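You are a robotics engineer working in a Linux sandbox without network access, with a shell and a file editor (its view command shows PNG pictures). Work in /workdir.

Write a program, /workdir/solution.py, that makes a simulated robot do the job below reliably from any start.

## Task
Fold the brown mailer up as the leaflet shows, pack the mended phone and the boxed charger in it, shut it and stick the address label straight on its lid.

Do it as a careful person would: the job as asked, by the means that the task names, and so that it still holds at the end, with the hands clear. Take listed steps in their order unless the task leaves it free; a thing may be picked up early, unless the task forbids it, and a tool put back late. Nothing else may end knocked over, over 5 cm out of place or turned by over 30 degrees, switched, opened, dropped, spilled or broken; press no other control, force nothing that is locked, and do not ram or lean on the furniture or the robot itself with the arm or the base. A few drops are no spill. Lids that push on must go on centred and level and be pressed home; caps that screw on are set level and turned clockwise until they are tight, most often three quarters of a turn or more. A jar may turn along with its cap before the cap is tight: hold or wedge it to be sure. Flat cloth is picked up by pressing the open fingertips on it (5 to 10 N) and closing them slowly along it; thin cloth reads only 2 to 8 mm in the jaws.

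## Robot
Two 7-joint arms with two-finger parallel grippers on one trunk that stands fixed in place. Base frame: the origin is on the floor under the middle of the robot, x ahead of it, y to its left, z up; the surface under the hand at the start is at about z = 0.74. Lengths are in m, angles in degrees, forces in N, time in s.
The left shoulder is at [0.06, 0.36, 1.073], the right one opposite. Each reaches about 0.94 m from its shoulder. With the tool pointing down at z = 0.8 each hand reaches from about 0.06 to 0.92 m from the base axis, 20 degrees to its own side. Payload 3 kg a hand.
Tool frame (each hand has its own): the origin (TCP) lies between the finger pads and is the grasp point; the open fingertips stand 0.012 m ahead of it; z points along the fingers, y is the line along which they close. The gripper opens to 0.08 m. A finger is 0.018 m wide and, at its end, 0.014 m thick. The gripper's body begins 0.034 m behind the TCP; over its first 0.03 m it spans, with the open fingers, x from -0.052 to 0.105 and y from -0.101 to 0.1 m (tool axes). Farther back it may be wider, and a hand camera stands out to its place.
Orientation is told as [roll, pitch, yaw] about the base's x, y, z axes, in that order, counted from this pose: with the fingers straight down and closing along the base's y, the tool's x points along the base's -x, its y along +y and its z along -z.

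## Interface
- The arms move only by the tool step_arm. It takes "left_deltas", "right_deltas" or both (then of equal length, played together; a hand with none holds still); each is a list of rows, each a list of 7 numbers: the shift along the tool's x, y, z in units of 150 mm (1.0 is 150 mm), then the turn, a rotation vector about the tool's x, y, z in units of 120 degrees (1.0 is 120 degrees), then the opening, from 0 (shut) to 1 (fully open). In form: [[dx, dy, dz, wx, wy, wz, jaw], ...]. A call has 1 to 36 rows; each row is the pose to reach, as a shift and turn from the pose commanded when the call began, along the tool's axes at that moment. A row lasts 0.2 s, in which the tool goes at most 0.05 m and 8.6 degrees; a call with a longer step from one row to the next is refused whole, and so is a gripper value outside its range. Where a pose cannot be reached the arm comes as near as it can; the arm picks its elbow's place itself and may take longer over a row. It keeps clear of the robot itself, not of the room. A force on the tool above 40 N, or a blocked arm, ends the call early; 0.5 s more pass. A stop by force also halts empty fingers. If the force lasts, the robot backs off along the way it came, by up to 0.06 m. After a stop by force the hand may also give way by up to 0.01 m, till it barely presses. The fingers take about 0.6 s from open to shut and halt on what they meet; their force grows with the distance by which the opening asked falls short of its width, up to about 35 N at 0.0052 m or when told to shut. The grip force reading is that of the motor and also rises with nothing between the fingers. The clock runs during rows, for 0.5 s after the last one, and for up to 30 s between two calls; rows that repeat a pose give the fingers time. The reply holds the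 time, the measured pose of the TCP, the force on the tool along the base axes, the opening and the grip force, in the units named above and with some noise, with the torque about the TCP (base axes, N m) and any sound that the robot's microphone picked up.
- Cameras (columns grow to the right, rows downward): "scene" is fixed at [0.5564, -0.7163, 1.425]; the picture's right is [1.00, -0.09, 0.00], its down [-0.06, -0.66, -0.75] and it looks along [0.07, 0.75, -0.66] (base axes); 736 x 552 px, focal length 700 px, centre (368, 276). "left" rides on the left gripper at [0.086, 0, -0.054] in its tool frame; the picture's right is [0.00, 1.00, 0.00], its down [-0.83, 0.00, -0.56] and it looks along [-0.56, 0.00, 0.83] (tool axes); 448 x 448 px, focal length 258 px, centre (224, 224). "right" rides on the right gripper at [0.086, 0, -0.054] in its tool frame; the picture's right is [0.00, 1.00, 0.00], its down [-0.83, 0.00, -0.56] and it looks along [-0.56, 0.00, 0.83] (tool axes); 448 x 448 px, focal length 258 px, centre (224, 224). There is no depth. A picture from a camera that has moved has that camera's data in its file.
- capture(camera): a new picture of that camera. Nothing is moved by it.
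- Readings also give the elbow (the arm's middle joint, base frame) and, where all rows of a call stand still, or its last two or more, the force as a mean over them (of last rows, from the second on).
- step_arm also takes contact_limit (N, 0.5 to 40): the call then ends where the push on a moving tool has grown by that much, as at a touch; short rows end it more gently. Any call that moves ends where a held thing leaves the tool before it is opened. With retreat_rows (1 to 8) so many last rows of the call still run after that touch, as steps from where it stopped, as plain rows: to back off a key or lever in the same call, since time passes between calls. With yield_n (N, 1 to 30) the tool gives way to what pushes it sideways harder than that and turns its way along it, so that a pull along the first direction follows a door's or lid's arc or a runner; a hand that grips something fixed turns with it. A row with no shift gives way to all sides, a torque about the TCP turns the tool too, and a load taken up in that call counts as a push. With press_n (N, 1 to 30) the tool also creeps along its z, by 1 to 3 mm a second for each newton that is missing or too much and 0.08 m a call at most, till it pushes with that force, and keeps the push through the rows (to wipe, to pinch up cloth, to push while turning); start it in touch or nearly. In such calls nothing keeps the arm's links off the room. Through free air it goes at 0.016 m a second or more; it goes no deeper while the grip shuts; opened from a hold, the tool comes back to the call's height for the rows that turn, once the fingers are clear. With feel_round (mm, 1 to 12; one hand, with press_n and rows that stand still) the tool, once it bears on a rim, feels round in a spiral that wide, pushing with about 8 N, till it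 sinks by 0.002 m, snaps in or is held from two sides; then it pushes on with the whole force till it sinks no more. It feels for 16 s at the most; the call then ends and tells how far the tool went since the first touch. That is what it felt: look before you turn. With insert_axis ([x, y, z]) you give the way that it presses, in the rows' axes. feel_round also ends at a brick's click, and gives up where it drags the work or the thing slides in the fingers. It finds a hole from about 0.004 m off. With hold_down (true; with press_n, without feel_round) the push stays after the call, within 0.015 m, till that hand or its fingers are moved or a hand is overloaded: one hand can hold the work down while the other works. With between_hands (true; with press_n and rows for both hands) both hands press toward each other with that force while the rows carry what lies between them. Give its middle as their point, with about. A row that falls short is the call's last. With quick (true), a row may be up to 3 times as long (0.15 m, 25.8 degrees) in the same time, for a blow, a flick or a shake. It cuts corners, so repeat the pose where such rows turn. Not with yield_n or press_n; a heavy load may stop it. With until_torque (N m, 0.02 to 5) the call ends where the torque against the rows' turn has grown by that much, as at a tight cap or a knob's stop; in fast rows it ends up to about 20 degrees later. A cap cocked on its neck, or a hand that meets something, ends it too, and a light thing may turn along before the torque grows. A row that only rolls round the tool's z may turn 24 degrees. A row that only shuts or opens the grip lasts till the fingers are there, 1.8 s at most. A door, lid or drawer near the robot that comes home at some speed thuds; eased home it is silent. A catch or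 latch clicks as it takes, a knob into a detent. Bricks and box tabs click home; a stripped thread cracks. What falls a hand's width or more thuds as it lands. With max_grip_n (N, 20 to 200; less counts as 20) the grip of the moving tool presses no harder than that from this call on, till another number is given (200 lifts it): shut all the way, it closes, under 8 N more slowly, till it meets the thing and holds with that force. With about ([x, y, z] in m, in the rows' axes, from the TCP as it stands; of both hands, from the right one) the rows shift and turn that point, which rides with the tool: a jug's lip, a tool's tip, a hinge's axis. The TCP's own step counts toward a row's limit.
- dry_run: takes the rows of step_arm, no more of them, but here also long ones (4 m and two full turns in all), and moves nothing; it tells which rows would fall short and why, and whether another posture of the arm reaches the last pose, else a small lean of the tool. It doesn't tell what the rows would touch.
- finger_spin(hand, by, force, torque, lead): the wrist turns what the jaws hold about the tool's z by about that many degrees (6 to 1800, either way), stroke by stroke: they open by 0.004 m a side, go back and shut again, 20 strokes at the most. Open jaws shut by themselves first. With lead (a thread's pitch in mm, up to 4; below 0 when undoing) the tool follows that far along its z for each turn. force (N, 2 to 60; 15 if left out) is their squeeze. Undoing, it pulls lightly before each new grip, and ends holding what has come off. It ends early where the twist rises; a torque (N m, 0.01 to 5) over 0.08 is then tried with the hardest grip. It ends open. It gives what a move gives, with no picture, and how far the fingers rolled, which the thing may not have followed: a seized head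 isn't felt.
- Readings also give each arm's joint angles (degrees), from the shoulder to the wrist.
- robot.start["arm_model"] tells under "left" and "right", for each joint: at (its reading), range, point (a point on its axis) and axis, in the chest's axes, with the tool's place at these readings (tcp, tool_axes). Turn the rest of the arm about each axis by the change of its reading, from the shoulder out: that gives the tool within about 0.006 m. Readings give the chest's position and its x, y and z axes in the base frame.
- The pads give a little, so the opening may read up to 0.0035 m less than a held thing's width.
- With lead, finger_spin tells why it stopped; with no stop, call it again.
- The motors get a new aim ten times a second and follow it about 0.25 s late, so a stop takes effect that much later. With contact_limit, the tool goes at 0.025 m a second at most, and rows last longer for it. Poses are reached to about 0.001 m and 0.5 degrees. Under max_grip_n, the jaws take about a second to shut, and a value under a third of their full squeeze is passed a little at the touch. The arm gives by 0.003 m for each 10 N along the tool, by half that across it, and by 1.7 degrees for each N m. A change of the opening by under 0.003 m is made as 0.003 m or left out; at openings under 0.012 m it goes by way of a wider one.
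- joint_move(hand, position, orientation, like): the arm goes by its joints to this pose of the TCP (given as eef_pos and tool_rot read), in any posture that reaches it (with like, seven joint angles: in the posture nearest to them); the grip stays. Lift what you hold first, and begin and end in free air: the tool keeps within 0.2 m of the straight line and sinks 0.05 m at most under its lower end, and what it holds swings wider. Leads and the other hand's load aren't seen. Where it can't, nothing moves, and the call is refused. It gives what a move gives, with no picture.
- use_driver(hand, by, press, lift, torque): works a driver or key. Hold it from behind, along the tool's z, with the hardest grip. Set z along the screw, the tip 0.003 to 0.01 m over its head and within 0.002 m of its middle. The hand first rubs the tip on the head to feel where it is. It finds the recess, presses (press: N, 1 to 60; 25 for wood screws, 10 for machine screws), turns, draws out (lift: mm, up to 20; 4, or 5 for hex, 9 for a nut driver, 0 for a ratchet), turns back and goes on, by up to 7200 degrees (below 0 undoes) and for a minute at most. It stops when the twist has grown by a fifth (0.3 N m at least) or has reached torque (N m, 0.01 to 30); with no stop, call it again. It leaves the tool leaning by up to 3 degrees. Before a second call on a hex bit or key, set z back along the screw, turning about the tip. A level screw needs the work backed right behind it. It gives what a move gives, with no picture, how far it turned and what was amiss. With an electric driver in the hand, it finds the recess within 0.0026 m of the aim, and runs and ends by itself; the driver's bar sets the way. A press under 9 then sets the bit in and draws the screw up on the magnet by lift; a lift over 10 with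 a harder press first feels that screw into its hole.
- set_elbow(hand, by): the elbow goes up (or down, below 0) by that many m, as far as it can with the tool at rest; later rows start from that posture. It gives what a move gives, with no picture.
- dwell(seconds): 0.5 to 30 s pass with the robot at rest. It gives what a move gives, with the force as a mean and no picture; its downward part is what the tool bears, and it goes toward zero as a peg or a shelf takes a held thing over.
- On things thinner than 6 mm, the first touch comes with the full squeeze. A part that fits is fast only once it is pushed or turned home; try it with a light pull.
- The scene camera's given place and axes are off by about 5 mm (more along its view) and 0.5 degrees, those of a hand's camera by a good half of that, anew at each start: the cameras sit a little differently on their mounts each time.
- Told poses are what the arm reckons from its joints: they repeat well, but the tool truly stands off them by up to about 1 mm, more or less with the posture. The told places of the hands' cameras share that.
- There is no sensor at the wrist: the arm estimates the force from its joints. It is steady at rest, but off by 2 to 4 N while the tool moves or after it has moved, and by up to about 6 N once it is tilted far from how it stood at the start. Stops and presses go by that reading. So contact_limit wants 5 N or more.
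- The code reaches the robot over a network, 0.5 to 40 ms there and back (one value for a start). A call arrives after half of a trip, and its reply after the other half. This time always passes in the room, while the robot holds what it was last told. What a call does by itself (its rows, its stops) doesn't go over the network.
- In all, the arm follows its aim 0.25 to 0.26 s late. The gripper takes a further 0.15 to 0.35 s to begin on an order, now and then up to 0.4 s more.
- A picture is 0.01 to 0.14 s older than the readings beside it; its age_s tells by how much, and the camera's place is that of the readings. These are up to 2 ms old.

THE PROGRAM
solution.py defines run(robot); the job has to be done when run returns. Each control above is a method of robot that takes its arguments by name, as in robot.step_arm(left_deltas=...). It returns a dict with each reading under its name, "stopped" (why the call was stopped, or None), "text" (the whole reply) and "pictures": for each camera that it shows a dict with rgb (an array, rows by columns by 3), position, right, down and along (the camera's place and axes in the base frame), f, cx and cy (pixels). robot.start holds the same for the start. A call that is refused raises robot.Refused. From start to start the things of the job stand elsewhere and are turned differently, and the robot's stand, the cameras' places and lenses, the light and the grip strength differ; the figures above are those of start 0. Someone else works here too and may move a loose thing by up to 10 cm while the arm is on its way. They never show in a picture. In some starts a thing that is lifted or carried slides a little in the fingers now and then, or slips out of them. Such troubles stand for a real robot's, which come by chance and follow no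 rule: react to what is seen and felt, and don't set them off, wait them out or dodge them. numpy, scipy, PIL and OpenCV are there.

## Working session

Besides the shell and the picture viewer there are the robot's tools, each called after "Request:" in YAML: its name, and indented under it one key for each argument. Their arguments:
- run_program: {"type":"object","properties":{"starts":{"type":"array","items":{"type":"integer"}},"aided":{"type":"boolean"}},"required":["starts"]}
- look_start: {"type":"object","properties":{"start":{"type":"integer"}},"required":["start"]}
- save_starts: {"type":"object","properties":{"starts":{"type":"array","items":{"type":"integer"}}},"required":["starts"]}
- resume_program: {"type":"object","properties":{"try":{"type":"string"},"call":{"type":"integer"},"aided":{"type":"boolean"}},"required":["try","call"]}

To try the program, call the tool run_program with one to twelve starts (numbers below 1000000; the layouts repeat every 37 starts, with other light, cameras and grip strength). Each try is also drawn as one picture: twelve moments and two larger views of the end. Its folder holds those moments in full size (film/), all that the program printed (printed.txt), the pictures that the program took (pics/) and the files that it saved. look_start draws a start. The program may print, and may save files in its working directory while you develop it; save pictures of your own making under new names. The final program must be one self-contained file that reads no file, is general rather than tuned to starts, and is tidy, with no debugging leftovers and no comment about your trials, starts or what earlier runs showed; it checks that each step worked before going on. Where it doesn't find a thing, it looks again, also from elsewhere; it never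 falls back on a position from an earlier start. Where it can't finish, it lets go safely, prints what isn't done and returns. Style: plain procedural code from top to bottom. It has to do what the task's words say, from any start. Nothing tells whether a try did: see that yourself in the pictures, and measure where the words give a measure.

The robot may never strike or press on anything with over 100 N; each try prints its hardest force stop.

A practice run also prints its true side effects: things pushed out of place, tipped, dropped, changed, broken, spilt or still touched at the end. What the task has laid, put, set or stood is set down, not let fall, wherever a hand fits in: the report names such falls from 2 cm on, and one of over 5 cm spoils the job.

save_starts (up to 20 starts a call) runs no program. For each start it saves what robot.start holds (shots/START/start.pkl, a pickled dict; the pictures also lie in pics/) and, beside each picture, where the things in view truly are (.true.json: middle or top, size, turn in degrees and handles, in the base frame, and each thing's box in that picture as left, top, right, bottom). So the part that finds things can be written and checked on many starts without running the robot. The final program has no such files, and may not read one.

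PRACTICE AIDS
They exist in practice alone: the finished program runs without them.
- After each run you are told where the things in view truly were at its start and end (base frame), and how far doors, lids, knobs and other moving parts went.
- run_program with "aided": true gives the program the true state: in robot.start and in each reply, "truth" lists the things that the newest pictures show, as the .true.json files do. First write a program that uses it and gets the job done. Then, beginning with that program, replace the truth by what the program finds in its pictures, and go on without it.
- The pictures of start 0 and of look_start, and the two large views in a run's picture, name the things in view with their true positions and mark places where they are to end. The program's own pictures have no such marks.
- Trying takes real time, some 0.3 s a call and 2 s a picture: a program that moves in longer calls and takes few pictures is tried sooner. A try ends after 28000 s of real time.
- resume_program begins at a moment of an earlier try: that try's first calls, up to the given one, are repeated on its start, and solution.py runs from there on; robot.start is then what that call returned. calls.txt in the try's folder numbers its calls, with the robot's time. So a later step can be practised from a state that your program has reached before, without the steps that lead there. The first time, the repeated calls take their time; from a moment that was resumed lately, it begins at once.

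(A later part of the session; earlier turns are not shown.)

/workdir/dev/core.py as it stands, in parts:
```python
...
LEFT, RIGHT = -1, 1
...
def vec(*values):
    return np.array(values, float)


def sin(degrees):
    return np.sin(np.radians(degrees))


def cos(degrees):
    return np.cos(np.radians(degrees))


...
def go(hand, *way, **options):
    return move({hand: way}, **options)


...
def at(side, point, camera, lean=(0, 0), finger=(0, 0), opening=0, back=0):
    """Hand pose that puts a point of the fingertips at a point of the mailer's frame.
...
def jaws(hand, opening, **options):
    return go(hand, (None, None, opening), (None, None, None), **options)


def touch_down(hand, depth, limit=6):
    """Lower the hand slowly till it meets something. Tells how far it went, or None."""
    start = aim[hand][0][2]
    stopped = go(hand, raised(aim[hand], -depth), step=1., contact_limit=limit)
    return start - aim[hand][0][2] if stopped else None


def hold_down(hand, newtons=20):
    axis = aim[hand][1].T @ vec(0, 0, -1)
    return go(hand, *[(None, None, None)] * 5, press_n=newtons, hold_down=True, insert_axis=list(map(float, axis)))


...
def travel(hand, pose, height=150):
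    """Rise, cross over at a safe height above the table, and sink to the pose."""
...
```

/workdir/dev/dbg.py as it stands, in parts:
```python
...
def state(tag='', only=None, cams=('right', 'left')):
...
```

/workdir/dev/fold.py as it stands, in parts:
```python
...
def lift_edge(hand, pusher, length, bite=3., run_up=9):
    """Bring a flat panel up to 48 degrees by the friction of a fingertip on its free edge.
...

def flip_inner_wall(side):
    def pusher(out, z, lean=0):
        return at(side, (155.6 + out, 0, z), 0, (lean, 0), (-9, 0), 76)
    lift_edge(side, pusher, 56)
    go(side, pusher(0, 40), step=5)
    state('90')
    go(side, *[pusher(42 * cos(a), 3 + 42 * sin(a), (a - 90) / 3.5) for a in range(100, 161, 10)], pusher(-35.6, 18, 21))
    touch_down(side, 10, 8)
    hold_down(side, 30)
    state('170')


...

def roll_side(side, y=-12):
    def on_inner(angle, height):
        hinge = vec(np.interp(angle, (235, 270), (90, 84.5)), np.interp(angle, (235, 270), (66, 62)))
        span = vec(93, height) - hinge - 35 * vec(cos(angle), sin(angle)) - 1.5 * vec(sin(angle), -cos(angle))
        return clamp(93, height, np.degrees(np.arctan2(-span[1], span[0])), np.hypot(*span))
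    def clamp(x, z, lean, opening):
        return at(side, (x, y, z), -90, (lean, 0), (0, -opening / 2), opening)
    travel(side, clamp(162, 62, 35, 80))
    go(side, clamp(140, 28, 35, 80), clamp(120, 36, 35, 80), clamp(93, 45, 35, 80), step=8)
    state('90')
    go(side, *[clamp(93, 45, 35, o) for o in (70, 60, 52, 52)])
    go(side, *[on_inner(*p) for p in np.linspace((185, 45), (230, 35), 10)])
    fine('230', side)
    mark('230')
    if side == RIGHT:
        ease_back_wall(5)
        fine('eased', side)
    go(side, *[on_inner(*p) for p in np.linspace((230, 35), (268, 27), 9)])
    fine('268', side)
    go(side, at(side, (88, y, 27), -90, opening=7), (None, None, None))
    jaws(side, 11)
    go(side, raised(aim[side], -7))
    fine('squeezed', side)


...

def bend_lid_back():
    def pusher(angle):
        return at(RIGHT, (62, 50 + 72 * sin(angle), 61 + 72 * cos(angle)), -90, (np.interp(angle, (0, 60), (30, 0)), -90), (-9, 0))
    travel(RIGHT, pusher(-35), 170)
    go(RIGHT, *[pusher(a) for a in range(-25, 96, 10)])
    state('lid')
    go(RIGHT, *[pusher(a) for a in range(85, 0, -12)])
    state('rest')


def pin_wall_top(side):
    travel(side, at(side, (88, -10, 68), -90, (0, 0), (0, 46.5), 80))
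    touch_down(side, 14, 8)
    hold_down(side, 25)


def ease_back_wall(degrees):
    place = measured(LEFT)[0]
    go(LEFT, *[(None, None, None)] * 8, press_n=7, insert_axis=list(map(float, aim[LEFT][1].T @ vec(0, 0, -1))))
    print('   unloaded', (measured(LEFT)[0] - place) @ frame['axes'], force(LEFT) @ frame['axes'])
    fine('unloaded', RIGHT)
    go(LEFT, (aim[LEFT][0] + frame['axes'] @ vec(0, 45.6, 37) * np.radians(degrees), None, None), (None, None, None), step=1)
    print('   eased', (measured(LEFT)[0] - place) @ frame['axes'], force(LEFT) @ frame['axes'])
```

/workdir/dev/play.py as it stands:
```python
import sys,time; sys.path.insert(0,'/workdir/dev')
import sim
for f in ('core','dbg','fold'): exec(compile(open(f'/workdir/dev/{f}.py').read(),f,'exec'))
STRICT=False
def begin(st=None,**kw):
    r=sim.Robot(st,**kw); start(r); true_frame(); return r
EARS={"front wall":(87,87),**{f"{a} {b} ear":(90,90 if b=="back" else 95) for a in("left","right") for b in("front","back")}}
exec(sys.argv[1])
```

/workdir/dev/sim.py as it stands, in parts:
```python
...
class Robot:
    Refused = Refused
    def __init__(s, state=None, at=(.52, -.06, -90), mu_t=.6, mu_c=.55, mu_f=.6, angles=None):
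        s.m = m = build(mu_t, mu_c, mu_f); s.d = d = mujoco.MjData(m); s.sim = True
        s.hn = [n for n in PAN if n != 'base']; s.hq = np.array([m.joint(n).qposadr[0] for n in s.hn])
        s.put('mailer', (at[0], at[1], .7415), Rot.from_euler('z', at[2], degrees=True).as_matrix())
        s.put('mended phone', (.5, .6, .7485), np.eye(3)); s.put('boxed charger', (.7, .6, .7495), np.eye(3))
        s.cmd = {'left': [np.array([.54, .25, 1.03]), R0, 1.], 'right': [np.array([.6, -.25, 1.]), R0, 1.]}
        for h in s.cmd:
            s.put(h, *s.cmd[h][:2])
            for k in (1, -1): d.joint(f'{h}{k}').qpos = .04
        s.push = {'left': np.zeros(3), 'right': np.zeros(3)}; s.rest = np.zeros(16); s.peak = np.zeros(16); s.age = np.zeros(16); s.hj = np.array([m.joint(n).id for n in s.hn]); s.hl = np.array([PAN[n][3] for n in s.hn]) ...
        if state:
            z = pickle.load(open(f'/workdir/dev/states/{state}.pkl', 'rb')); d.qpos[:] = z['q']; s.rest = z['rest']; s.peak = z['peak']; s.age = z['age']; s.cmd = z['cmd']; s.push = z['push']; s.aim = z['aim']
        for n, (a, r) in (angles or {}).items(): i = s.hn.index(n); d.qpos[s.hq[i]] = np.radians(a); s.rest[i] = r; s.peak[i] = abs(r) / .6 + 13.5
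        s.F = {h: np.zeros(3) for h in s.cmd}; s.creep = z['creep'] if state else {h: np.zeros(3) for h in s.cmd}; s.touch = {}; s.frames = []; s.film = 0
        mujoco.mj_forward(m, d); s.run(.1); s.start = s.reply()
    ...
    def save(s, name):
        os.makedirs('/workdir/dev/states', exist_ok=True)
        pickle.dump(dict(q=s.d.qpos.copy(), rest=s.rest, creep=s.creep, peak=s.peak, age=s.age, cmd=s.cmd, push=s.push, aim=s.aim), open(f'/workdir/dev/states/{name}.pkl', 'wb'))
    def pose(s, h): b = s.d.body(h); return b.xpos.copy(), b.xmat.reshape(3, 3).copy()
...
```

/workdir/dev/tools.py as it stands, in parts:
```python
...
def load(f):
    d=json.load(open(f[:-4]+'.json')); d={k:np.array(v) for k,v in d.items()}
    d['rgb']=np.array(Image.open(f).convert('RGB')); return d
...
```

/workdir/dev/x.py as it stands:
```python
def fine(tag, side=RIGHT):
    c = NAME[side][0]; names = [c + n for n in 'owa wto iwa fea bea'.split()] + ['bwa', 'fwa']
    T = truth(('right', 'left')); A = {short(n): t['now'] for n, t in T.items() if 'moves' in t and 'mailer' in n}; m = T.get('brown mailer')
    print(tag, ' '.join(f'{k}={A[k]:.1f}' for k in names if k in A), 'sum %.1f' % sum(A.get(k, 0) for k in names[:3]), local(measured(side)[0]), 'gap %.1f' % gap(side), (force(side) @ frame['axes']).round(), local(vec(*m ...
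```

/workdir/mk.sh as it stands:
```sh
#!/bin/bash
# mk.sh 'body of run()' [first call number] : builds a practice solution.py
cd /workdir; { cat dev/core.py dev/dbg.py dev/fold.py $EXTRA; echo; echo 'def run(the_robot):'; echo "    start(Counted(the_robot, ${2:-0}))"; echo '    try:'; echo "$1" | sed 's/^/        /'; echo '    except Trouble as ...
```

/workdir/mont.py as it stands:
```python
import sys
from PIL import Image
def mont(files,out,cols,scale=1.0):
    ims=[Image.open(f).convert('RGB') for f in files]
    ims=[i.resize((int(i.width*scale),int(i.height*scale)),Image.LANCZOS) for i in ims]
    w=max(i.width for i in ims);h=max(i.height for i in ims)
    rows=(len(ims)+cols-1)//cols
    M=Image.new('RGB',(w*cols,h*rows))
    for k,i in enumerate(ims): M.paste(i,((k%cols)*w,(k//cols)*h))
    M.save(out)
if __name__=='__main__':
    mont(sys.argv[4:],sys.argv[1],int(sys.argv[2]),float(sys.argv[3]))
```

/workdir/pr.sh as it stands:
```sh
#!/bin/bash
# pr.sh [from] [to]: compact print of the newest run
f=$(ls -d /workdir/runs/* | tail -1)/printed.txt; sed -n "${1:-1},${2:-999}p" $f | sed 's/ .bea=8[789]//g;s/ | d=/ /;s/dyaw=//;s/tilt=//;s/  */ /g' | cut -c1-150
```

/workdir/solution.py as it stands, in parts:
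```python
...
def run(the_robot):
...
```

```bash
cd /workdir; ./pr.sh 1 18; tail -2 runs/046_start2/calls.txt; python3 - <<'E'
import json
for t in json.load(open('/workdir/shots/2/pics/000_scene.true.json')) if False else []: pass
import glob
f=glob.glob('/workdir/shots/2/**/*.true.json',recursive=True); print(f)
seen=set()
for g in f:
    for t in json.load(open(g)):
        if t['name'] not in seen and ('mailer' not in t['name'] or 'inside' in t['name']): seen.add(t['name']); print({k:v for k,v in t.items() if k!='box'})
E
```

```text
90: bwa=93 fwa=88 lfea=93 rfea=94 riwa=92 rowa=89 rwto=10 (0,0,2) 0 0 | L[ 0 -4 18] R[4 1 0] sw 58 81 
230 rowa=90.4 rwto=16.5 riwa=124.3 rfea=94.2 bwa=91.8 fwa=87.5 sum 231.2 [ 81.3 -11.9 50. ] gap 27.0 [-1. 0. 1.] [-1. 0.]
== 230 @303
 unloaded [-0.7 -0.4 1.7] [ 0.9 -0.8 7.2]
unloaded rowa=87.7 rwto=16.1 riwa=124.5 rfea=91.6 bwa=91.7 fwa=87.6 sum 228.3 [ 82.2 -11.9 50.3] gap 27.0 [1. 0. 1.] [-1. 0.]
 eased [-1.1 3.7 4.1] [-1.2 -2.6 6.6]
eased rowa=87.6 rwto=16.0 riwa=124.4 rfea=91.4 bwa=87.4 fwa=87.6 sum 228.0 [ 82.2 -12. 50.3] gap 27.0 [1. 0. 1.] [-1. 0.]
268 rowa=90.5 rwto=35.5 riwa=130.7 rfea=90.1 bwa=87.5 fwa=87.6 sum 256.7 [ 84.9 -11.4 43.7] gap 14.6 [-8. 0. 9.] [0. 0.]
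squeezed rowa=90.5 rwto=47.8 riwa=125.0 rfea=90.0 bwa=87.7 fwa=87.7 sum 263.3 [ 86.9 -11.3 35.3] gap 13.0 [-4. 1. 7.] [1. 1.]
== rolled @317
pressed rowa=90.3 rwto=53.8 riwa=120.8 rfea=89.8 bwa=87.7 fwa=87.7 sum 264.9 [ 86.9 -11.3 30.2] gap 12.7 [ 0. -2. 18.] [1. 1.]
pressed rowa=90.5 rwto=58.9 riwa=120.6 rfea=89.9 bwa=87.7 fwa=87.7 sum 270.0 [ 88.7 -11.4 30.1] gap 8.8 [0. 1. 9.] [1. 1.]
pressed rowa=90.5 rwto=70.2 riwa=104.0 rfea=92.5 rbea=92.5 bwa=87.7 fwa=87.7 sum 264.7 [ 86.6 -11.2 28.4] gap 13.5 [ 4. -8. 31.] [1. 1.]
pressed rowa=90.5 rwto=70.2 riwa=104.0 rfea=92.5 rbea=92.5 bwa=87.7 fwa=87.7 sum 264.7 [ 86.6 -11.2 28.5] gap 13.5 [ 2. -6. 20.] [1. 1.]
pressed rowa=90.3 rwto=70.2 riwa=109.9 rfea=89.8 bwa=87.9 fwa=87.6 sum 270.4 [ 88.5 -11.1 28.9] gap 9.1 [ 2. 0. 10.] [1. 1.]
 SOUND 333 ['heard: click']
pressed rowa=90.4 rwto=90.7 riwa=89.8 rfea=90.0 bwa=88.4 fwa=88.3 sum 270.9 [ 87.6 -10.8 26.4] gap 11.4 [ 3. -5. 31.] [1. 1.]
rest rowa=89.5 rwto=89.2 riwa=90.1 rfea=89.4 fwa=88.6 sum 268.8 [ 88.3 -11.5 84. ] gap 30.4 [-1. -1. -1.] [1. 1.]
416 466.7 s capture
417 466.7 s capture
['/workdir/shots/2/pics/000_scene.true.json', '/workdir/shots/2/pics/000_right.true.json', '/workdir/shots/2/pics/000_left.true.json']Traceback (most recent call last):
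  File "<stdin>", line 8, in <module>
TypeError: string indices must be integers, not 'str'
```

```bash
cd /workdir; ls runs/046_start2/film; python3 - <<'E'
import glob,subprocess
f=sorted(glob.glob('/workdir/runs/046_start2/film/*.png'))
subprocess.run(['python3','mont.py','view/a.png','2','1']+f[-2:])
E
```

```text
00_341s.png
01_360s.png
02_360s.png
03_381s.png
04_381s.png
05_401s.png
06_401s.png
07_424s.png
08_424s.png
09_448s.png
10_448s.png
11_467s.png
```

View /workdir/view/a.png

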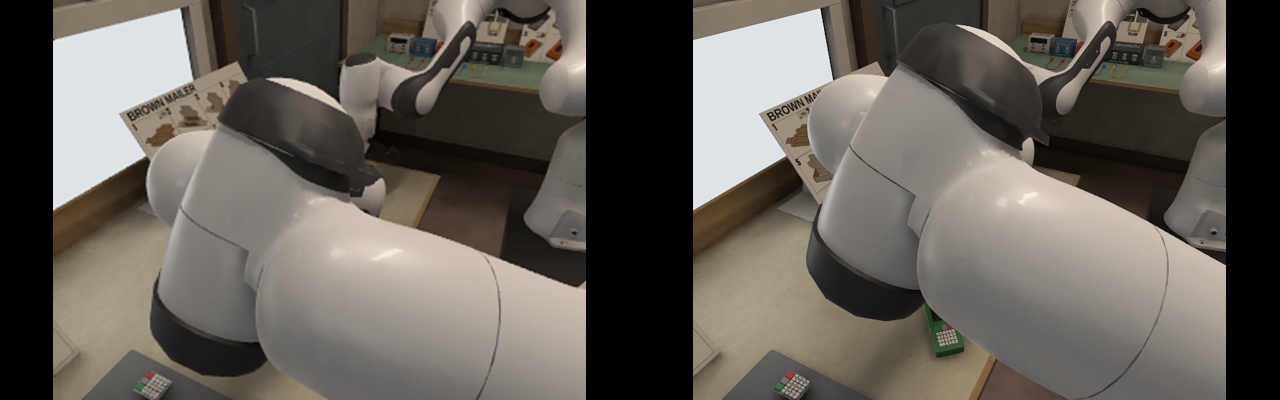

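```bash
cd /workdir
python3 - <<'E'
s=open('dev/sim.py').read()
s=s.replace("angles=None):","angles=None, lock=None):")
s=s.replace("        s.F = {h: np.zeros(3) for h in s.cmd};","""        s.lock = lock or (z.get('lock') if state else None) or {}
        for n, a in s.lock.items():
            j = m.joint(n); i = s.hn.index(n); j.range[:] = np.radians([a - .2, a + .2]); m.jnt_solref[j.id] = (.003, 1); d.qpos[s.hq[i]] = np.radians(a); s.rest[i] = a; s.peak[i] = 150
        s.F = {h: np.zeros(3) for h in s.cmd};""")
s=s.replace("dict(q=s.d.qpos.copy(),","dict(lock=s.lock, q=s.d.qpos.copy(),")
s=s.replace("s.grip = {h: 35 for h in s.cmd}","s.grip = {h: 21 for h in s.cmd}")
open('dev/sim.py','w').write(s)
s=open('dev/play.py').read()
s=s.replace("('core','dbg','fold')","('core','dbg','x','fold','lid')")
s=s.replace("exec(sys.argv[1])","""HALF={"front wall":89,"back wall":89,**{f"right {b}":90 for b in("front ear","back ear","outer wall","wall top","inner wall")}}
BOX={**HALF,**{f"left {b}":90 for b in("front ear","back ear","outer wall","wall top","inner wall")}}
exec(sys.argv[1])""")
open('dev/play.py','w').write(s)
s=open('dev/fold.py').read()
a=s.index("def bend_lid_back"); b=s.index("def ease_back_wall")
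s=s[:a]+'''def pin_wall_top(side):
    travel(side, at(side, (88, -30, 68), -90, (20, -90), (9, 46.5), 80))
    touch_down(side, 14, 8)
    hold_down(side, 25)


'''+s[b:]
a=s.index("def flip_inner_wall"); b=s.index("def roll_side")
s=s[:a]+'''def beside_box(side, x, z, lean=0):
    """Pose that pushes a side panel inward. The left hand works narrow, in front of the upright lid."""
    if side == RIGHT:
        return at(side, (x, 0, z), 0, (lean, 0), (-9, 0), 70)
    return at(side, (x, -24, z), -90, (lean, 0), (0, 13))


def flip_inner_wall(side):
    def pusher(out, z, lean=0):
        return beside_box(side, 155.6 + out, z, lean)
    lift_edge(side, pusher, 56)
    go(side, pusher(0, 40), step=5)
    state('90')
    go(side, *[pusher(42 * cos(a), 3 + 42 * sin(a), (a - 90) / 3.5) for a in range(100, 161, 10)], pusher(-35.6, 18, 21))
    touch_down(side, 10, 8)
    hold_down(side, 30)
    state('170')


def lift_outer_wall(side):
    def pusher(out, z):
        return beside_box(side, 91 + out, z)
    lift_edge(side, pusher, 66, run_up=48)
    go(side, pusher(2, 46), *[(None, None, None)] * 10, step=6)
    state('90')
    go(side, pusher(59, 40), pusher(84, 40), step=10)
    state('rest')


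'''+s[b:]
open('dev/fold.py','w').write(s)
E
cat > dev/lid.py <<'E'


def on_lid(angle, along, out=0, x=0):
    """Point that far along the lid from its hinge and that far off its inner face. The angle is 0 upright, 90 shut."""
    return vec(x, 52.4 - along * sin(angle) - out * cos(angle), 59.5 + along * cos(angle) - out * sin(angle))


def crease_wing(side):
    def holding(angle, opening=0, back=0):
        return at(side, on_lid(0, 63, 32 * sin(angle), 79.5 + 32 * cos(angle)), -angle, (25, -angle), opening=opening, back=back)
    travel(side, holding(0, 36, 30), 240)
    go(side, holding(0, 36), step=10)
    jaws(side, 0)
    state('gripped', 'li ll rl tf')
    go(side, *[holding(a) for a in range(8, 113, 8)], *[(None, None, None)] * 10)
    state('112', 'li ll rl tf')
    go(side, *[holding(a) for a in range(104, 59, -8)])
    jaws(side, 24)
    go(side, holding(64, 24, 50))
    state('rest', 'li ll rl tf')


def crease_tuck(side):
    def holding(angle, opening=0, back=0):
        lean = -angle / 4
        return at(side, on_lid(angle, 99.7) + 26 * vec(0, -sin(lean), cos(lean)), 0, (lean, -90), opening=opening, back=back)
    travel(side, holding(0, 36, 35), 240)
    go(side, holding(0, 36), step=10)
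    jaws(side, 0)
    state('gripped', 'li ll rl tf')
    go(side, *[holding(a) for a in range(-5, -101, -5)], *[(None, None, None)] * 12)
    state('back', 'li ll rl tf')
    go(side, *[holding(a) for a in range(-95, -59, 5)])
    jaws(side, 36)
    go(side, holding(-60, 36, 50))
    state('rest', 'li ll rl tf')
E
sed -i 's#dev/fold.py \$EXTRA#dev/x.py dev/fold.py dev/lid.py $EXTRA#' mk.sh
sed -i 's/^def short(n).*/def short(n): return "".join(w[0] for w in n.split()[2:-1]) + n.split()[-1][:2]/' dev/dbg.py
time python3 dev/play.py "
r=begin(lock=HALF,angles={'left front ear':(93,93),'left back ear':(86,86)}); r.view.update(az=-120,el=25,c=(-40,0,90),w=520); r.quiet='R'
pin_wall_top(RIGHT); flip_inner_wall(LEFT); lift_outer_wall(LEFT); r.sheet(8,4)"
```

```text
in: bwa=89 fwa=89 lbea=86 lfea=93 rbea=90 rfea=90 riwa=90 rowa=90 rwto=90 | d=(-0,0,2) dyaw=0 tilt=0 | L[-7  0  0] R[ 1  0 25]   | L.pad+/table=3 L.pad-/liwa=8 L.pad-/table=3
48: bwa=89 fwa=89 lbea=86 lfea=93 liwa=41 lwto=6 rbea=90 rfea=90 riwa=90 rowa=90 rwto=90 | d=(0,0,1) dyaw=0 tilt=0 | L[-10   0   7] R[ 1  0 25]   | L.pad-/liwa=15
   STOP left hand: force passed its limit at 40 N
90: bwa=89 fwa=89 lbea=86 lfea=93 liwa=56 lwto=5 rbea=90 rfea=90 riwa=90 rowa=90 rwto=90 | d=(0,0,1) dyaw=0 tilt=0 | L[-3  0  3] R[ 1  0 25]   | L.pad-/liwa=40
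   STOP left hand: force passed its limit at 40 N
170: bwa=89 fwa=89 lbea=86 lfea=93 liwa=75 rbea=90 rfea=90 riwa=90 rowa=90 rwto=90 | d=(0,0,2) dyaw=0 tilt=0 | L[-9  0 30] R[ 1  0 25]   | L.pad-/liwa=38
   STOP left hand: force passed its limit at 40 N
in: bwa=89 fwa=89 lbea=86 lfea=93 liwa=107 rbea=90 rfea=90 riwa=90 rowa=90 rwto=90 | d=(0,0,2) dyaw=-0 tilt=0 | L[ 4  0 20] R[ 1  0 25]   | L.body/liwa=19 L.mount-/liwa=9 L.pad-/liwa=30 L.slant-/liwa=36
48: bwa=89 fwa=89 lbea=86 lfea=93 liwa=106 lowa=6 lwto=5 rbea=90 rfea=90 riwa=90 rowa=90 rwto=90 | d=(0,0,2) dyaw=-0 tilt=0 | R[ 1  0 25]   | L.body/liwa=19 L.pad-/liwa=5
90: bwa=89 fwa=89 lbea=86 lfea=93 liwa=76 rbea=90 rfea=90 riwa=90 rowa=90 rwto=90 | d=(0,0,2) dyaw=-0 tilt=0 | R[ 1  0 25]   | L.pad+/liwa=1 L.pad-/liwa=8
rest: bwa=89 fwa=89 lbea=86 lfea=93 liwa=42 rbea=90 rfea=90 riwa=90 rowa=90 rwto=90 | d=(0,0,2) dyaw=-0 tilt=0 | R[ 1  0 25]   | 
real	0m6.924s
user	0m6.952s
sys	0m0.083s
```

```bash
cd /workdir && cat dev/core.py
```

```text
import numpy as np
import cv2
from scipy.spatial.transform import Rotation

LEFT, RIGHT = -1, 1
NAME = {LEFT: 'left', RIGHT: 'right'}
DOWN = np.diag([-1., 1., -1.])

robot = None
STRICT = True
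reading = {}
aim = {}
frame = {}


class Trouble(Exception):
    """A step did not work."""


def vec(*values):
    return np.array(values, float)


def sin(degrees):
    return np.sin(np.radians(degrees))


def cos(degrees):
    return np.cos(np.radians(degrees))


def turn(axis, degrees):
    return Rotation.from_rotvec(np.asarray(axis, float) * np.radians(degrees)).as_matrix()


def spin(degrees):
    return turn((0, 0, 1), degrees)


def measured(hand):
    rotation = Rotation.from_euler('xyz', reading[NAME[hand] + '_tool_rot'], degrees=True).as_matrix() @ DOWN
    return np.array(reading[NAME[hand] + '_eef_pos']) * 1000, rotation


def gap(hand):
    return reading[NAME[hand] + '_finger_gap'] * 1000


def force(hand):
    return np.array(reading[NAME[hand] + '_wrist_force'])


def rows_along(hand, way, step, swing):
    """Poses from the present aim through the waypoints (place, rotation, opening; None keeps one)."""
    place, rotation, opening = aim[hand]
    rows = []
    for point in way:
        to, to_rotation, opening = [old if new is None else new for old, new in zip((place, rotation, opening), point)]
        axis = Rotation.from_matrix(rotation.T @ to_rotation).as_rotvec()
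        count = max(1, int(np.ceil(max(np.linalg.norm(to - place) / step, np.degrees(np.linalg.norm(axis)) / swing) - 1e-6)))
        for share in np.arange(1, count + 1) / count:
            rows.append((place + share * (to - place), rotation @ Rotation.from_rotvec(axis * share).as_matrix(), opening))
        place, rotation = to, to_rotation
    return rows


def move(ways, step=40., swing=8., **options):
    """Play waypoints for one or both hands. Tells why the move was stopped, or None."""
    paths = {hand: rows_along(hand, way, step, swing) for hand, way in ways.items()}
    length = max(map(len, paths.values()))
    for first in range(0, length, 36):
        deltas, last = {}, {}
        for hand, path in paths.items():
            place, rotation, _ = aim[hand]
            rows = (path + path[-1:] * length)[first:min(first + 36, length)]
            last[hand] = rows[-1]
            deltas[NAME[hand] + '_deltas'] = [
                [*map(float, rotation.T @ (to - place) / 150),
                 *map(float, Rotation.from_matrix(rotation.T @ to_rotation).as_rotvec(degrees=True) / 120),
                 float(np.clip(opening / 80, 0, 1))] for to, to_rotation, opening in rows]
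        reading.update(robot.step_arm(**deltas, **options))
        stopped = reading['stopped']
        for hand, pose in last.items():
            short = np.linalg.norm(measured(hand)[0] - pose[0]) > 12
            aim[hand] = (*measured(hand), pose[2]) if stopped or short or 'press_n' in options else pose
            if not stopped and 'out of reach' in reading['text']:
                aim[hand] = (*measured(hand), pose[2])
                stopped = f'the {NAME[hand]} arm fell short {local(measured(hand)[0])} of {local(pose[0])} ' + str(reading.get(NAME[hand] + '_joint angles')) + ' '.join(l for l in reading['text'].split('\n') if ':' not in l[:22])
        if stopped:
            if 'as much as was asked' not in stopped:
                print('   STOP', stopped[:400] if 'short' in stopped else stopped[:75])
                if STRICT: state('stopped'); raise Trouble(stopped[:60])
            return stopped


def go(hand, *way, **options):
    return move({hand: way}, **options)


def world(point):
    return frame['origin'] + frame['axes'] @ np.asarray(point, float)


def local(point):
    return (point - frame['origin']) @ frame['axes']


def at(side, point, camera, lean=(0, 0), finger=(0, 0), opening=0, back=0):
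    """Hand pose that puts a point of the fingertips at a point of the mailer's frame.

    All is told for the right side and mirrored for the left. camera: bearing of the hand's camera;
    lean: how far the wrist leans from upright, and its bearing; finger: the tip's point (tool x, y).
    """
    mirror = np.diag([side, 1., 1.])
    rotation = turn((-sin(lean[1]), cos(lean[1]), 0), lean[0]) @ spin(camera - 180) @ DOWN
    place = vec(*point) - rotation @ vec(*finger, 12 + back)
    return world(mirror @ place), frame['axes'] @ mirror @ rotation @ np.diag([1., side, 1.]), opening


def raised(pose, by):
    return pose[0] + vec(0, 0, by), pose[1], pose[2]


def jaws(hand, opening, **options):
    return go(hand, (None, None, opening), (None, None, None), **options)


def touch_down(hand, depth, limit=6):
    """Lower the hand slowly till it meets something. Tells how far it went, or None."""
    start = aim[hand][0][2]
    stopped = go(hand, raised(aim[hand], -depth), step=1., contact_limit=limit)
    return start - aim[hand][0][2] if stopped else None


def hold_down(hand, newtons=20):
    axis = aim[hand][1].T @ vec(0, 0, -1)
    return go(hand, *[(None, None, None)] * 5, press_n=newtons, hold_down=True, insert_axis=list(map(float, axis)))


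def cross(hand, place, rotation):
    """Swing the arm to a pose in free air, with the elbow out to the side and away from the other arm."""
    bearing = np.degrees(np.arctan2(rotation[0, 0], -hand * rotation[1, 0]))
    like = [-70, 55, 75, 140, -80, 60, float(np.clip(-35 - bearing, -200, 110))]
    angles = Rotation.from_matrix(rotation @ DOWN).as_euler('xyz', degrees=True)
    try:
        reading.update(robot.joint_move(hand=NAME[hand], position=list(map(float, place / 1000)),
                                        orientation=list(map(float, angles)), like=like))
        aim[hand] = (*measured(hand), aim[hand][2])
        if reading['stopped']: print('   JM', reading['stopped'][:200])
    except robot.Refused as why:
        print('   REFUSED', str(why)[:200])


def travel(hand, pose, height=150):
    """Rise, cross over at a safe height above the table, and sink to the pose."""
    level = max(frame['origin'][2] + height, pose[0][2])
    go(hand, raised(aim[hand], max(0, level - aim[hand][0][2])), (None, None, pose[2]))
    above = raised(pose, level - pose[0][2])
    cross(hand, *above[:2])
    easing = [raised(pose, by) for by in (30, 16, 7, 2) if pose[0][2] + by < level]
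    return go(hand, above, *easing, pose)


def start(the_robot):
    global robot
    robot = the_robot
    reading.update(robot.start)
    if 'left_eef_pos' not in reading or 'capture' in reading.get('text', '')[:40]:
        reading.update(robot.dwell(seconds=.5))
    for hand in NAME:
        aim[hand] = (*measured(hand), min(80, gap(hand)))
```

```bash
cd /workdir && cat dev/fold.py dev/lid.py mk.sh dev/dbg.py dev/x.py dev/x2.py
```

```text
def pin(hand, point, opening=80, lean=15, newtons=22, camera=0, toward=0):
    """Press the fingertips on a point of the mailer and keep them there."""
    travel(hand, raised(at(hand, point, camera, (lean, toward), (9, 0), opening), 6))
    touch_down(hand, 14, 8)
    hold_down(hand, newtons)


def pin_side(hand):
    pin(hand, (128, 0, 3), opening=66)


def stand_clear(hand, point=(210, -60, 170)):
    travel(hand, at(hand, point, -90, opening=aim[hand][2]), height=150)


def lift_edge(hand, pusher, length, bite=3., run_up=9):
    """Bring a flat panel up to 48 degrees by the friction of a fingertip on its free edge.

    pusher(out, z) is the hand's pose with the fingertip that far out from the crease and at that height.
    """
    travel(hand, pusher(length + run_up, 8))
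    floor = 8 - touch_down(hand, 14) + .6
    go(hand, pusher(length + run_up, floor), pusher(length + 6, floor))
    go(hand, pusher(length - bite, floor), step=3)
    state('in')
    go(hand, *[pusher((length - bite) * cos(a), floor + (length - bite) * sin(a)) for a in range(6, 49, 6)])
    state('48')


def fold_front_wall():
    def pusher(out, z):
        return at(RIGHT, (30, -51.5 - out, z), 0, finger=(0, -13))
    def on_wall(angle, radius, drop=0):
        return pusher(radius * cos(angle) + 1.5 * sin(angle), 1.5 + radius * sin(angle) - 1.5 * cos(angle) - drop)
    stand_clear(RIGHT)
    pin(LEFT, (38, 55, 3), lean=22, newtons=25)
    lift_edge(RIGHT, pusher, 58, bite=4)
    go(RIGHT, pusher(15, 41), step=5)
    go(RIGHT, pusher(68, 30), step=10)
    state('rest')
    true_frame()
    pin(LEFT, (38, 112, 3), lean=22, newtons=25)
    go(RIGHT, on_wall(22, 66, 10), *[on_wall(a, 56, 10) for a in range(25, 91, 5)])
    state('90')
    go(RIGHT, *[on_wall(a, 53, (a - 95) / 15) for a in range(95, 141, 5)])
    state('140', 'fw lfe rfe')
    level = aim[RIGHT][0][2]
    go(RIGHT, *[raised(on_wall(a, 53), level - on_wall(a, 53)[0][2]) for a in np.linspace(140, 160, 14)], *[(None, None, None)] * 16, press_n=30, hold_down=True)
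    state('164', 'fw lfe rfe')
    go(RIGHT, *[on_wall(a, 50) for a in range(140, 59, -10)])
    state('rest')


def flip_back_ear(side):
    def pusher(out, z):
        return at(side, (87.5 + out, 73, z), -90, finger=(0, 13))
    lift_edge(side, pusher, 47.5)
    go(side, pusher(0, 34), step=5)
    state('90')
    go(side, *[pusher(37 * cos(a), 3 + 37 * sin(a)) for a in range(110, 151, 10)], pusher(-45.5, 14), pusher(-47.5, 6))
    state('170')
    go(side, pusher(-37, 30), pusher(-12, 60), pusher(12, 70))
    state('rest')


def grip_front_wall(side):
    travel(side, at(side, (58, -55, 38), 0, (12, -30), opening=50))
    jaws(side, 0)
    hold_down(side, 20)


def let_go(hand, opening=40):
    jaws(hand, opening)
    go(hand, raised(aim[hand], 50))


def fold_front_ear(side):
    def finger_at(x, y, opening=80, z=27):
        return at(side, (x, y, z), 0, finger=(0, -opening / 2 - 6.5), opening=opening)
    def around(angle, radius=35):
        return finger_at(87.5 + radius * cos(angle), -56 + radius * sin(angle), np.interp(angle, (-40, 20), (10, 56)), np.interp(angle, (-45, 20), (21, 27)))
    travel(side, around(-85))
    go(side, *[around(a) for a in range(-75, 46, 10)])
    state('45')
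    go(side, *[around(a) for a in range(55, 116, 10)])
    state('115')
    go(side, *[finger_at(73, -24, o) for o in (48, 40, 30, 30)])
    state('closed')
    go(side, *[finger_at(x, -52.5 + o, o) for x, o in ((68, 26), (63, 21), (59, 16), (57, 12), (56, 8), (56, 6), (56, 6))])
    state('squeezed')
    go(side, *[finger_at(56, -56 + o, o) for o in (14, 24, 36, 50, 60, 60)])
    go(side, raised(aim[side], 60))
    state('rest')


def slide_mailer(hand, side, origin, axes):
    travel(hand, at(side, (87.5, 76, 16), -90, opening=40))
    jaws(hand, 0)
    go(hand, raised(aim[hand], 2))
    place, rotation, _ = aim[hand]
    change = axes @ frame['axes'].T
    go(hand, (origin + change @ (place - frame['origin']), change @ rotation, 0), step=20, swing=6)
    go(hand, raised(aim[hand], -2))
    jaws(hand, 30)
    go(hand, raised(aim[hand], 60))


def on_back_ear(angle, press=0):
    """Left hand's pose with its inner fingertip on the slanted edge of the left back ear."""
    out, up = 37 - .56 * press, 45.6 - .83 * press
    point = (87.5, 51.5 + up * cos(angle) - out * sin(angle), 1.5 + up * sin(angle) + out * cos(angle))
    return at(LEFT, point, -90, (np.interp(angle, (0, 90), (12, 28)), -90), (9, 46.5), 80)


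def push_back_wall_upright(angle, last=95):
    down = list(map(float, aim[LEFT][1].T @ vec(0, 0, -1)))
    rise = aim[LEFT][0][2] - on_back_ear(angle)[0][2]
    go(LEFT, *[raised(on_back_ear(a), rise) for a in np.linspace(angle, last, 16)], press_n=15, insert_axis=down)
    state('90')
    hold_down(LEFT, 18)
    state('held')


def raise_back_wall():
    travel(LEFT, on_back_ear(0, -8))
    go(LEFT, on_back_ear(0, 2), step=3)
    state('on')
    go(LEFT, *[on_back_ear(a, 2) for a in range(5, 56, 5)])
    state('55')
    push_back_wall_upright(52, 99)
    reading.update(robot.dwell(seconds=3))
    go(LEFT, *[on_back_ear(a, -4 - (90 - a) / 4) for a in range(90, 39, -10)])
    state('rest')


def hold_back_wall(angle=47):
    travel(LEFT, on_back_ear(angle, -10))
    touch_down(LEFT, 25, 5)
    state('touch')
    push_back_wall_upright(angle)


def beside_box(side, x, z, lean=0):
    """Pose that pushes a side panel inward. The left hand works narrow, in front of the upright lid."""
    if side == RIGHT:
        return at(side, (x, 0, z), 0, (lean, 0), (-9, 0), 70)
    return at(side, (x, -24, z), -90, (lean, 0), (0, 13))


def flip_inner_wall(side):
    def pusher(out, z, lean=0):
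        return beside_box(side, 155.6 + out, z, lean)
    lift_edge(side, pusher, 56)
    go(side, pusher(0, 40), step=5)
    state('90')
    go(side, *[pusher(42 * cos(a), 3 + 42 * sin(a), (a - 90) / 3.5) for a in range(100, 161, 10)], pusher(-35.6, 18, 21))
    touch_down(side, 10, 8)
    hold_down(side, 30)
    state('170')


def lift_outer_wall(side):
    def pusher(out, z):
        return beside_box(side, 91 + out, z)
    lift_edge(side, pusher, 66, run_up=48)
    go(side, pusher(2, 46), *[(None, None, None)] * 10, step=6)
    state('90')
    go(side, pusher(59, 40), pusher(84, 40), step=10)
    state('rest')


def roll_side(side, y=-12):
    def on_inner(angle, height):
        hinge = vec(np.interp(angle, (235, 270), (90, 84.5)), np.interp(angle, (235, 270), (66, 62)))
        span = vec(93, height) - hinge - 35 * vec(cos(angle), sin(angle)) - 1.5 * vec(sin(angle), -cos(angle))
        return clamp(93, height, np.degrees(np.arctan2(-span[1], span[0])), np.hypot(*span))
    def clamp(x, z, lean, opening):
        return at(side, (x, y, z), -90, (lean, 0), (0, -opening / 2), opening)
    travel(side, clamp(162, 62, 35, 80))
    go(side, clamp(140, 28, 35, 80), clamp(120, 36, 35, 80), clamp(93, 45, 35, 80), step=8)
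    state('90')
    go(side, *[clamp(93, 45, 35, o) for o in (70, 60, 52, 52)])
    go(side, *[on_inner(*p) for p in np.linspace((185, 45), (230, 35), 10)])
    fine('230', side)
    mark('230')
    if side == RIGHT:
        ease_back_wall(5)
        fine('eased', side)
    go(side, *[on_inner(*p) for p in np.linspace((230, 35), (268, 27), 9)])
    fine('268', side)
    go(side, at(side, (88, y, 27), -90, opening=7), (None, None, None))
    jaws(side, 11)
    go(side, raised(aim[side], -7))
    fine('squeezed', side)


def lock_side(side):
    roll_side(side)
    mark('rolled')
    for _ in range(3):
        for opening, newtons in ((11, 20), (0, 10), (10, 30)):
            go(side, *[(None, None, opening)] * 10, press_n=newtons, hold_down=True)
            fine('pressed', side)
        if 'click' in reading['text']:
            break
    jaws(side, 30)
    go(side, raised(aim[side], 70))
    fine('rest', side)


def pin_wall_top(side):
    travel(side, at(side, (88, -30, 68), -90, (20, -90), (9, 46.5), 80))
    touch_down(side, 14, 8)
    hold_down(side, 25)


def ease_back_wall(degrees):
    place = measured(LEFT)[0]
    go(LEFT, *[(None, None, None)] * 8, press_n=7, insert_axis=list(map(float, aim[LEFT][1].T @ vec(0, 0, -1))))
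    print('   unloaded', (measured(LEFT)[0] - place) @ frame['axes'], force(LEFT) @ frame['axes'])
    fine('unloaded', RIGHT)
    go(LEFT, (aim[LEFT][0] + frame['axes'] @ vec(0, 45.6, 37) * np.radians(degrees), None, None), (None, None, None), step=1)
    print('   eased', (measured(LEFT)[0] - place) @ frame['axes'], force(LEFT) @ frame['axes'])


def on_lid(angle, along, out=0, x=0):
    """Point that far along the lid from its hinge and that far off its inner face. The angle is 0 upright, 90 shut."""
    return vec(x, 52.4 - along * sin(angle) - out * cos(angle), 59.5 + along * cos(angle) - out * sin(angle))


def crease_wing(side):
    def holding(angle, opening=0, back=0):
        return at(side, on_lid(0, 63, 32 * sin(angle), 79.5 + 32 * cos(angle)), -angle, (25, -angle), opening=opening, back=back)
    travel(side, holding(0, 36, 30), 240)
    go(side, holding(0, 36), step=10)
    jaws(side, 0)
    state('gripped', 'li ll rl tf')
    go(side, *[holding(a) for a in range(8, 113, 8)], *[(None, None, None)] * 10)
    state('112', 'li ll rl tf')
    go(side, *[holding(a) for a in range(104, 59, -8)])
    jaws(side, 24)
    go(side, holding(64, 24, 50))
    state('rest', 'li ll rl tf')


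def crease_tuck(side):
    def holding(angle, opening=0, back=0):
        lean = -angle / 4
        return at(side, on_lid(angle, 99.7) + 26 * vec(0, -sin(lean), cos(lean)), 0, (lean, -90), opening=opening, back=back)
    travel(side, holding(0, 36, 35), 240)
    go(side, holding(0, 36), step=10)
    jaws(side, 0)
    state('gripped', 'li ll rl tf')
    go(side, *[holding(a) for a in range(-5, -101, -5)], *[(None, None, None)] * 12)
    state('back', 'li ll rl tf')
    go(side, *[holding(a) for a in range(-95, -59, 5)])
    jaws(side, 36)
    go(side, holding(-60, 36, 50))
    state('rest', 'li ll rl tf')
#!/bin/bash
# mk.sh 'body of run()' [first call number] : builds a practice solution.py
cd /workdir; { cat dev/core.py dev/dbg.py dev/x.py dev/fold.py dev/lid.py $EXTRA; echo; echo 'def run(the_robot):'; echo "    start(Counted(the_robot, ${2:-0}))"; echo '    try:'; echo "$1" | sed 's/^/        /'; echo '    except Trouble as t: print("TROUBLE", t)'; } > solution.py; python3 -m py_compile solution.py
np.set_printoptions(precision=1, suppress=True, linewidth=200)
TRUTH = {}
def truth(cams=('right', 'left', 'scene'), need=None):
    TRUTH.clear()
    for c in cams:
        for t in robot.capture(camera=c).get('truth') or []: TRUTH[t['name']] = t
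        if need and all(n in TRUTH for n in need): break
    return TRUTH
def true_frame():
    t = truth(need=['brown mailer']).get('brown mailer')
    if t is None: print('   (mailer unseen)'); return
    frame.update(origin=vec(t['centre'][0] * 1000, t['centre'][1] * 1000, 740), axes=spin(t['yaw']))
def short(n): return "".join(w[0] for w in n.split()[2:-1]) + n.split()[-1][:2]
def state(tag='', only=None, cams=('right', 'left')):
    T = truth(cams); m = T.get('brown mailer'); s = ''
    if m:
        d = local(vec(*m['centre']) * 1000); s = f"d=({d[0]:.0f},{d[1]:.0f},{d[2]:.0f}) dyaw={(m['yaw'] - np.degrees(np.arctan2(frame['axes'][1, 0], frame['axes'][0, 0])) + 180) % 360 - 180:.0f} tilt={m['tilt']}"
    A = ' '.join(f"{short(n)}={t['now']:.0f}" for n, t in sorted(T.items()) if 'moves' in t and 'mailer' in n and (abs(t['now']) > 2.5 if only is None else any(short(n).startswith(o) for o in only.split())))
    F = ' '.join(f"{NAME[h][0].upper()}{(force(h) @ frame['axes']).round().astype(int)}" for h in NAME if np.abs(force(h)).max() > 2.5)
    E = '' if 'sim' in vars(robot) else 'sw ' + ' '.join(f'{swivel(h):.0f}' for h in NAME)
    snd = ''
    print(f'{tag}: {A} | {s} | {F} {E} {snd}', ('| ' + robot.contacts()) if 'sim' in vars(robot) else '')
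    if 'sim' in vars(robot): robot.snap(tag)

class Counted:
    def __init__(s, r, n=0): s.r = r; s.n = n; s.start = r.start; s.Refused = r.Refused
    def __getattr__(s, k):
        f = getattr(s.r, k)
        def g(**kw):
            s.n += 1; out = f(**kw)
            extra = [l for l in out.get('text', '').split('\n') if 'sound' in l or 'click' in l or 'thud' in l]
            if extra: print('   SOUND', s.n, extra)
            return out
        return g
def mark(tag): print(f'== {tag} @{getattr(robot, "n", "")}')

def swivel(h):
    sh = vec(60, -360 * h, 1073); w = measured(h)[0] - measured(h)[1][:, 2] * 208; u = (w - sh) / np.linalg.norm(w - sh); up = vec(0, 0, 1) - u * u[2]; up /= np.linalg.norm(up); v = vec(*reading[NAME[h] + '_elbow']) * 1000 - sh
    return np.degrees(np.arctan2(v @ np.cross(u, up), v @ up)) * h
def fine(tag, side=RIGHT):
    c = NAME[side][0]; names = [c + n for n in 'owa wto iwa fea bea'.split()] + ['bwa', 'fwa']
    T = truth(('right', 'left')); A = {short(n): t['now'] for n, t in T.items() if 'moves' in t and 'mailer' in n}; m = T.get('brown mailer')
    print(tag, ' '.join(f'{k}={A[k]:.1f}' for k in names if k in A), 'sum %.1f' % sum(A.get(k, 0) for k in names[:3]), local(measured(side)[0]), 'gap %.1f' % gap(side), (force(side) @ frame['axes']).round(), local(vec(*m['centre']) * 1000).round()[:2] if m else '')
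def camera_at(hand, eye, target, bearing):
    """pose with the camera at eye (mailer frame) looking at target; bearing: where the picture's down points"""
    a = vec(*target) - vec(*eye); a /= np.linalg.norm(a); d = vec(cos(bearing), sin(bearing), 0); d -= a * (a @ d); d /= np.linalg.norm(d); r = np.cross(d, a)
    R = np.column_stack([r, d, a]) @ np.column_stack([(0, 1, 0), (-.83, 0, -.56), (-.56, 0, .83)]).T
    u, _, v = np.linalg.svd(R); R = frame['axes'] @ u @ v
    return world(eye) - R @ vec(86, 0, -54), R, 0
```

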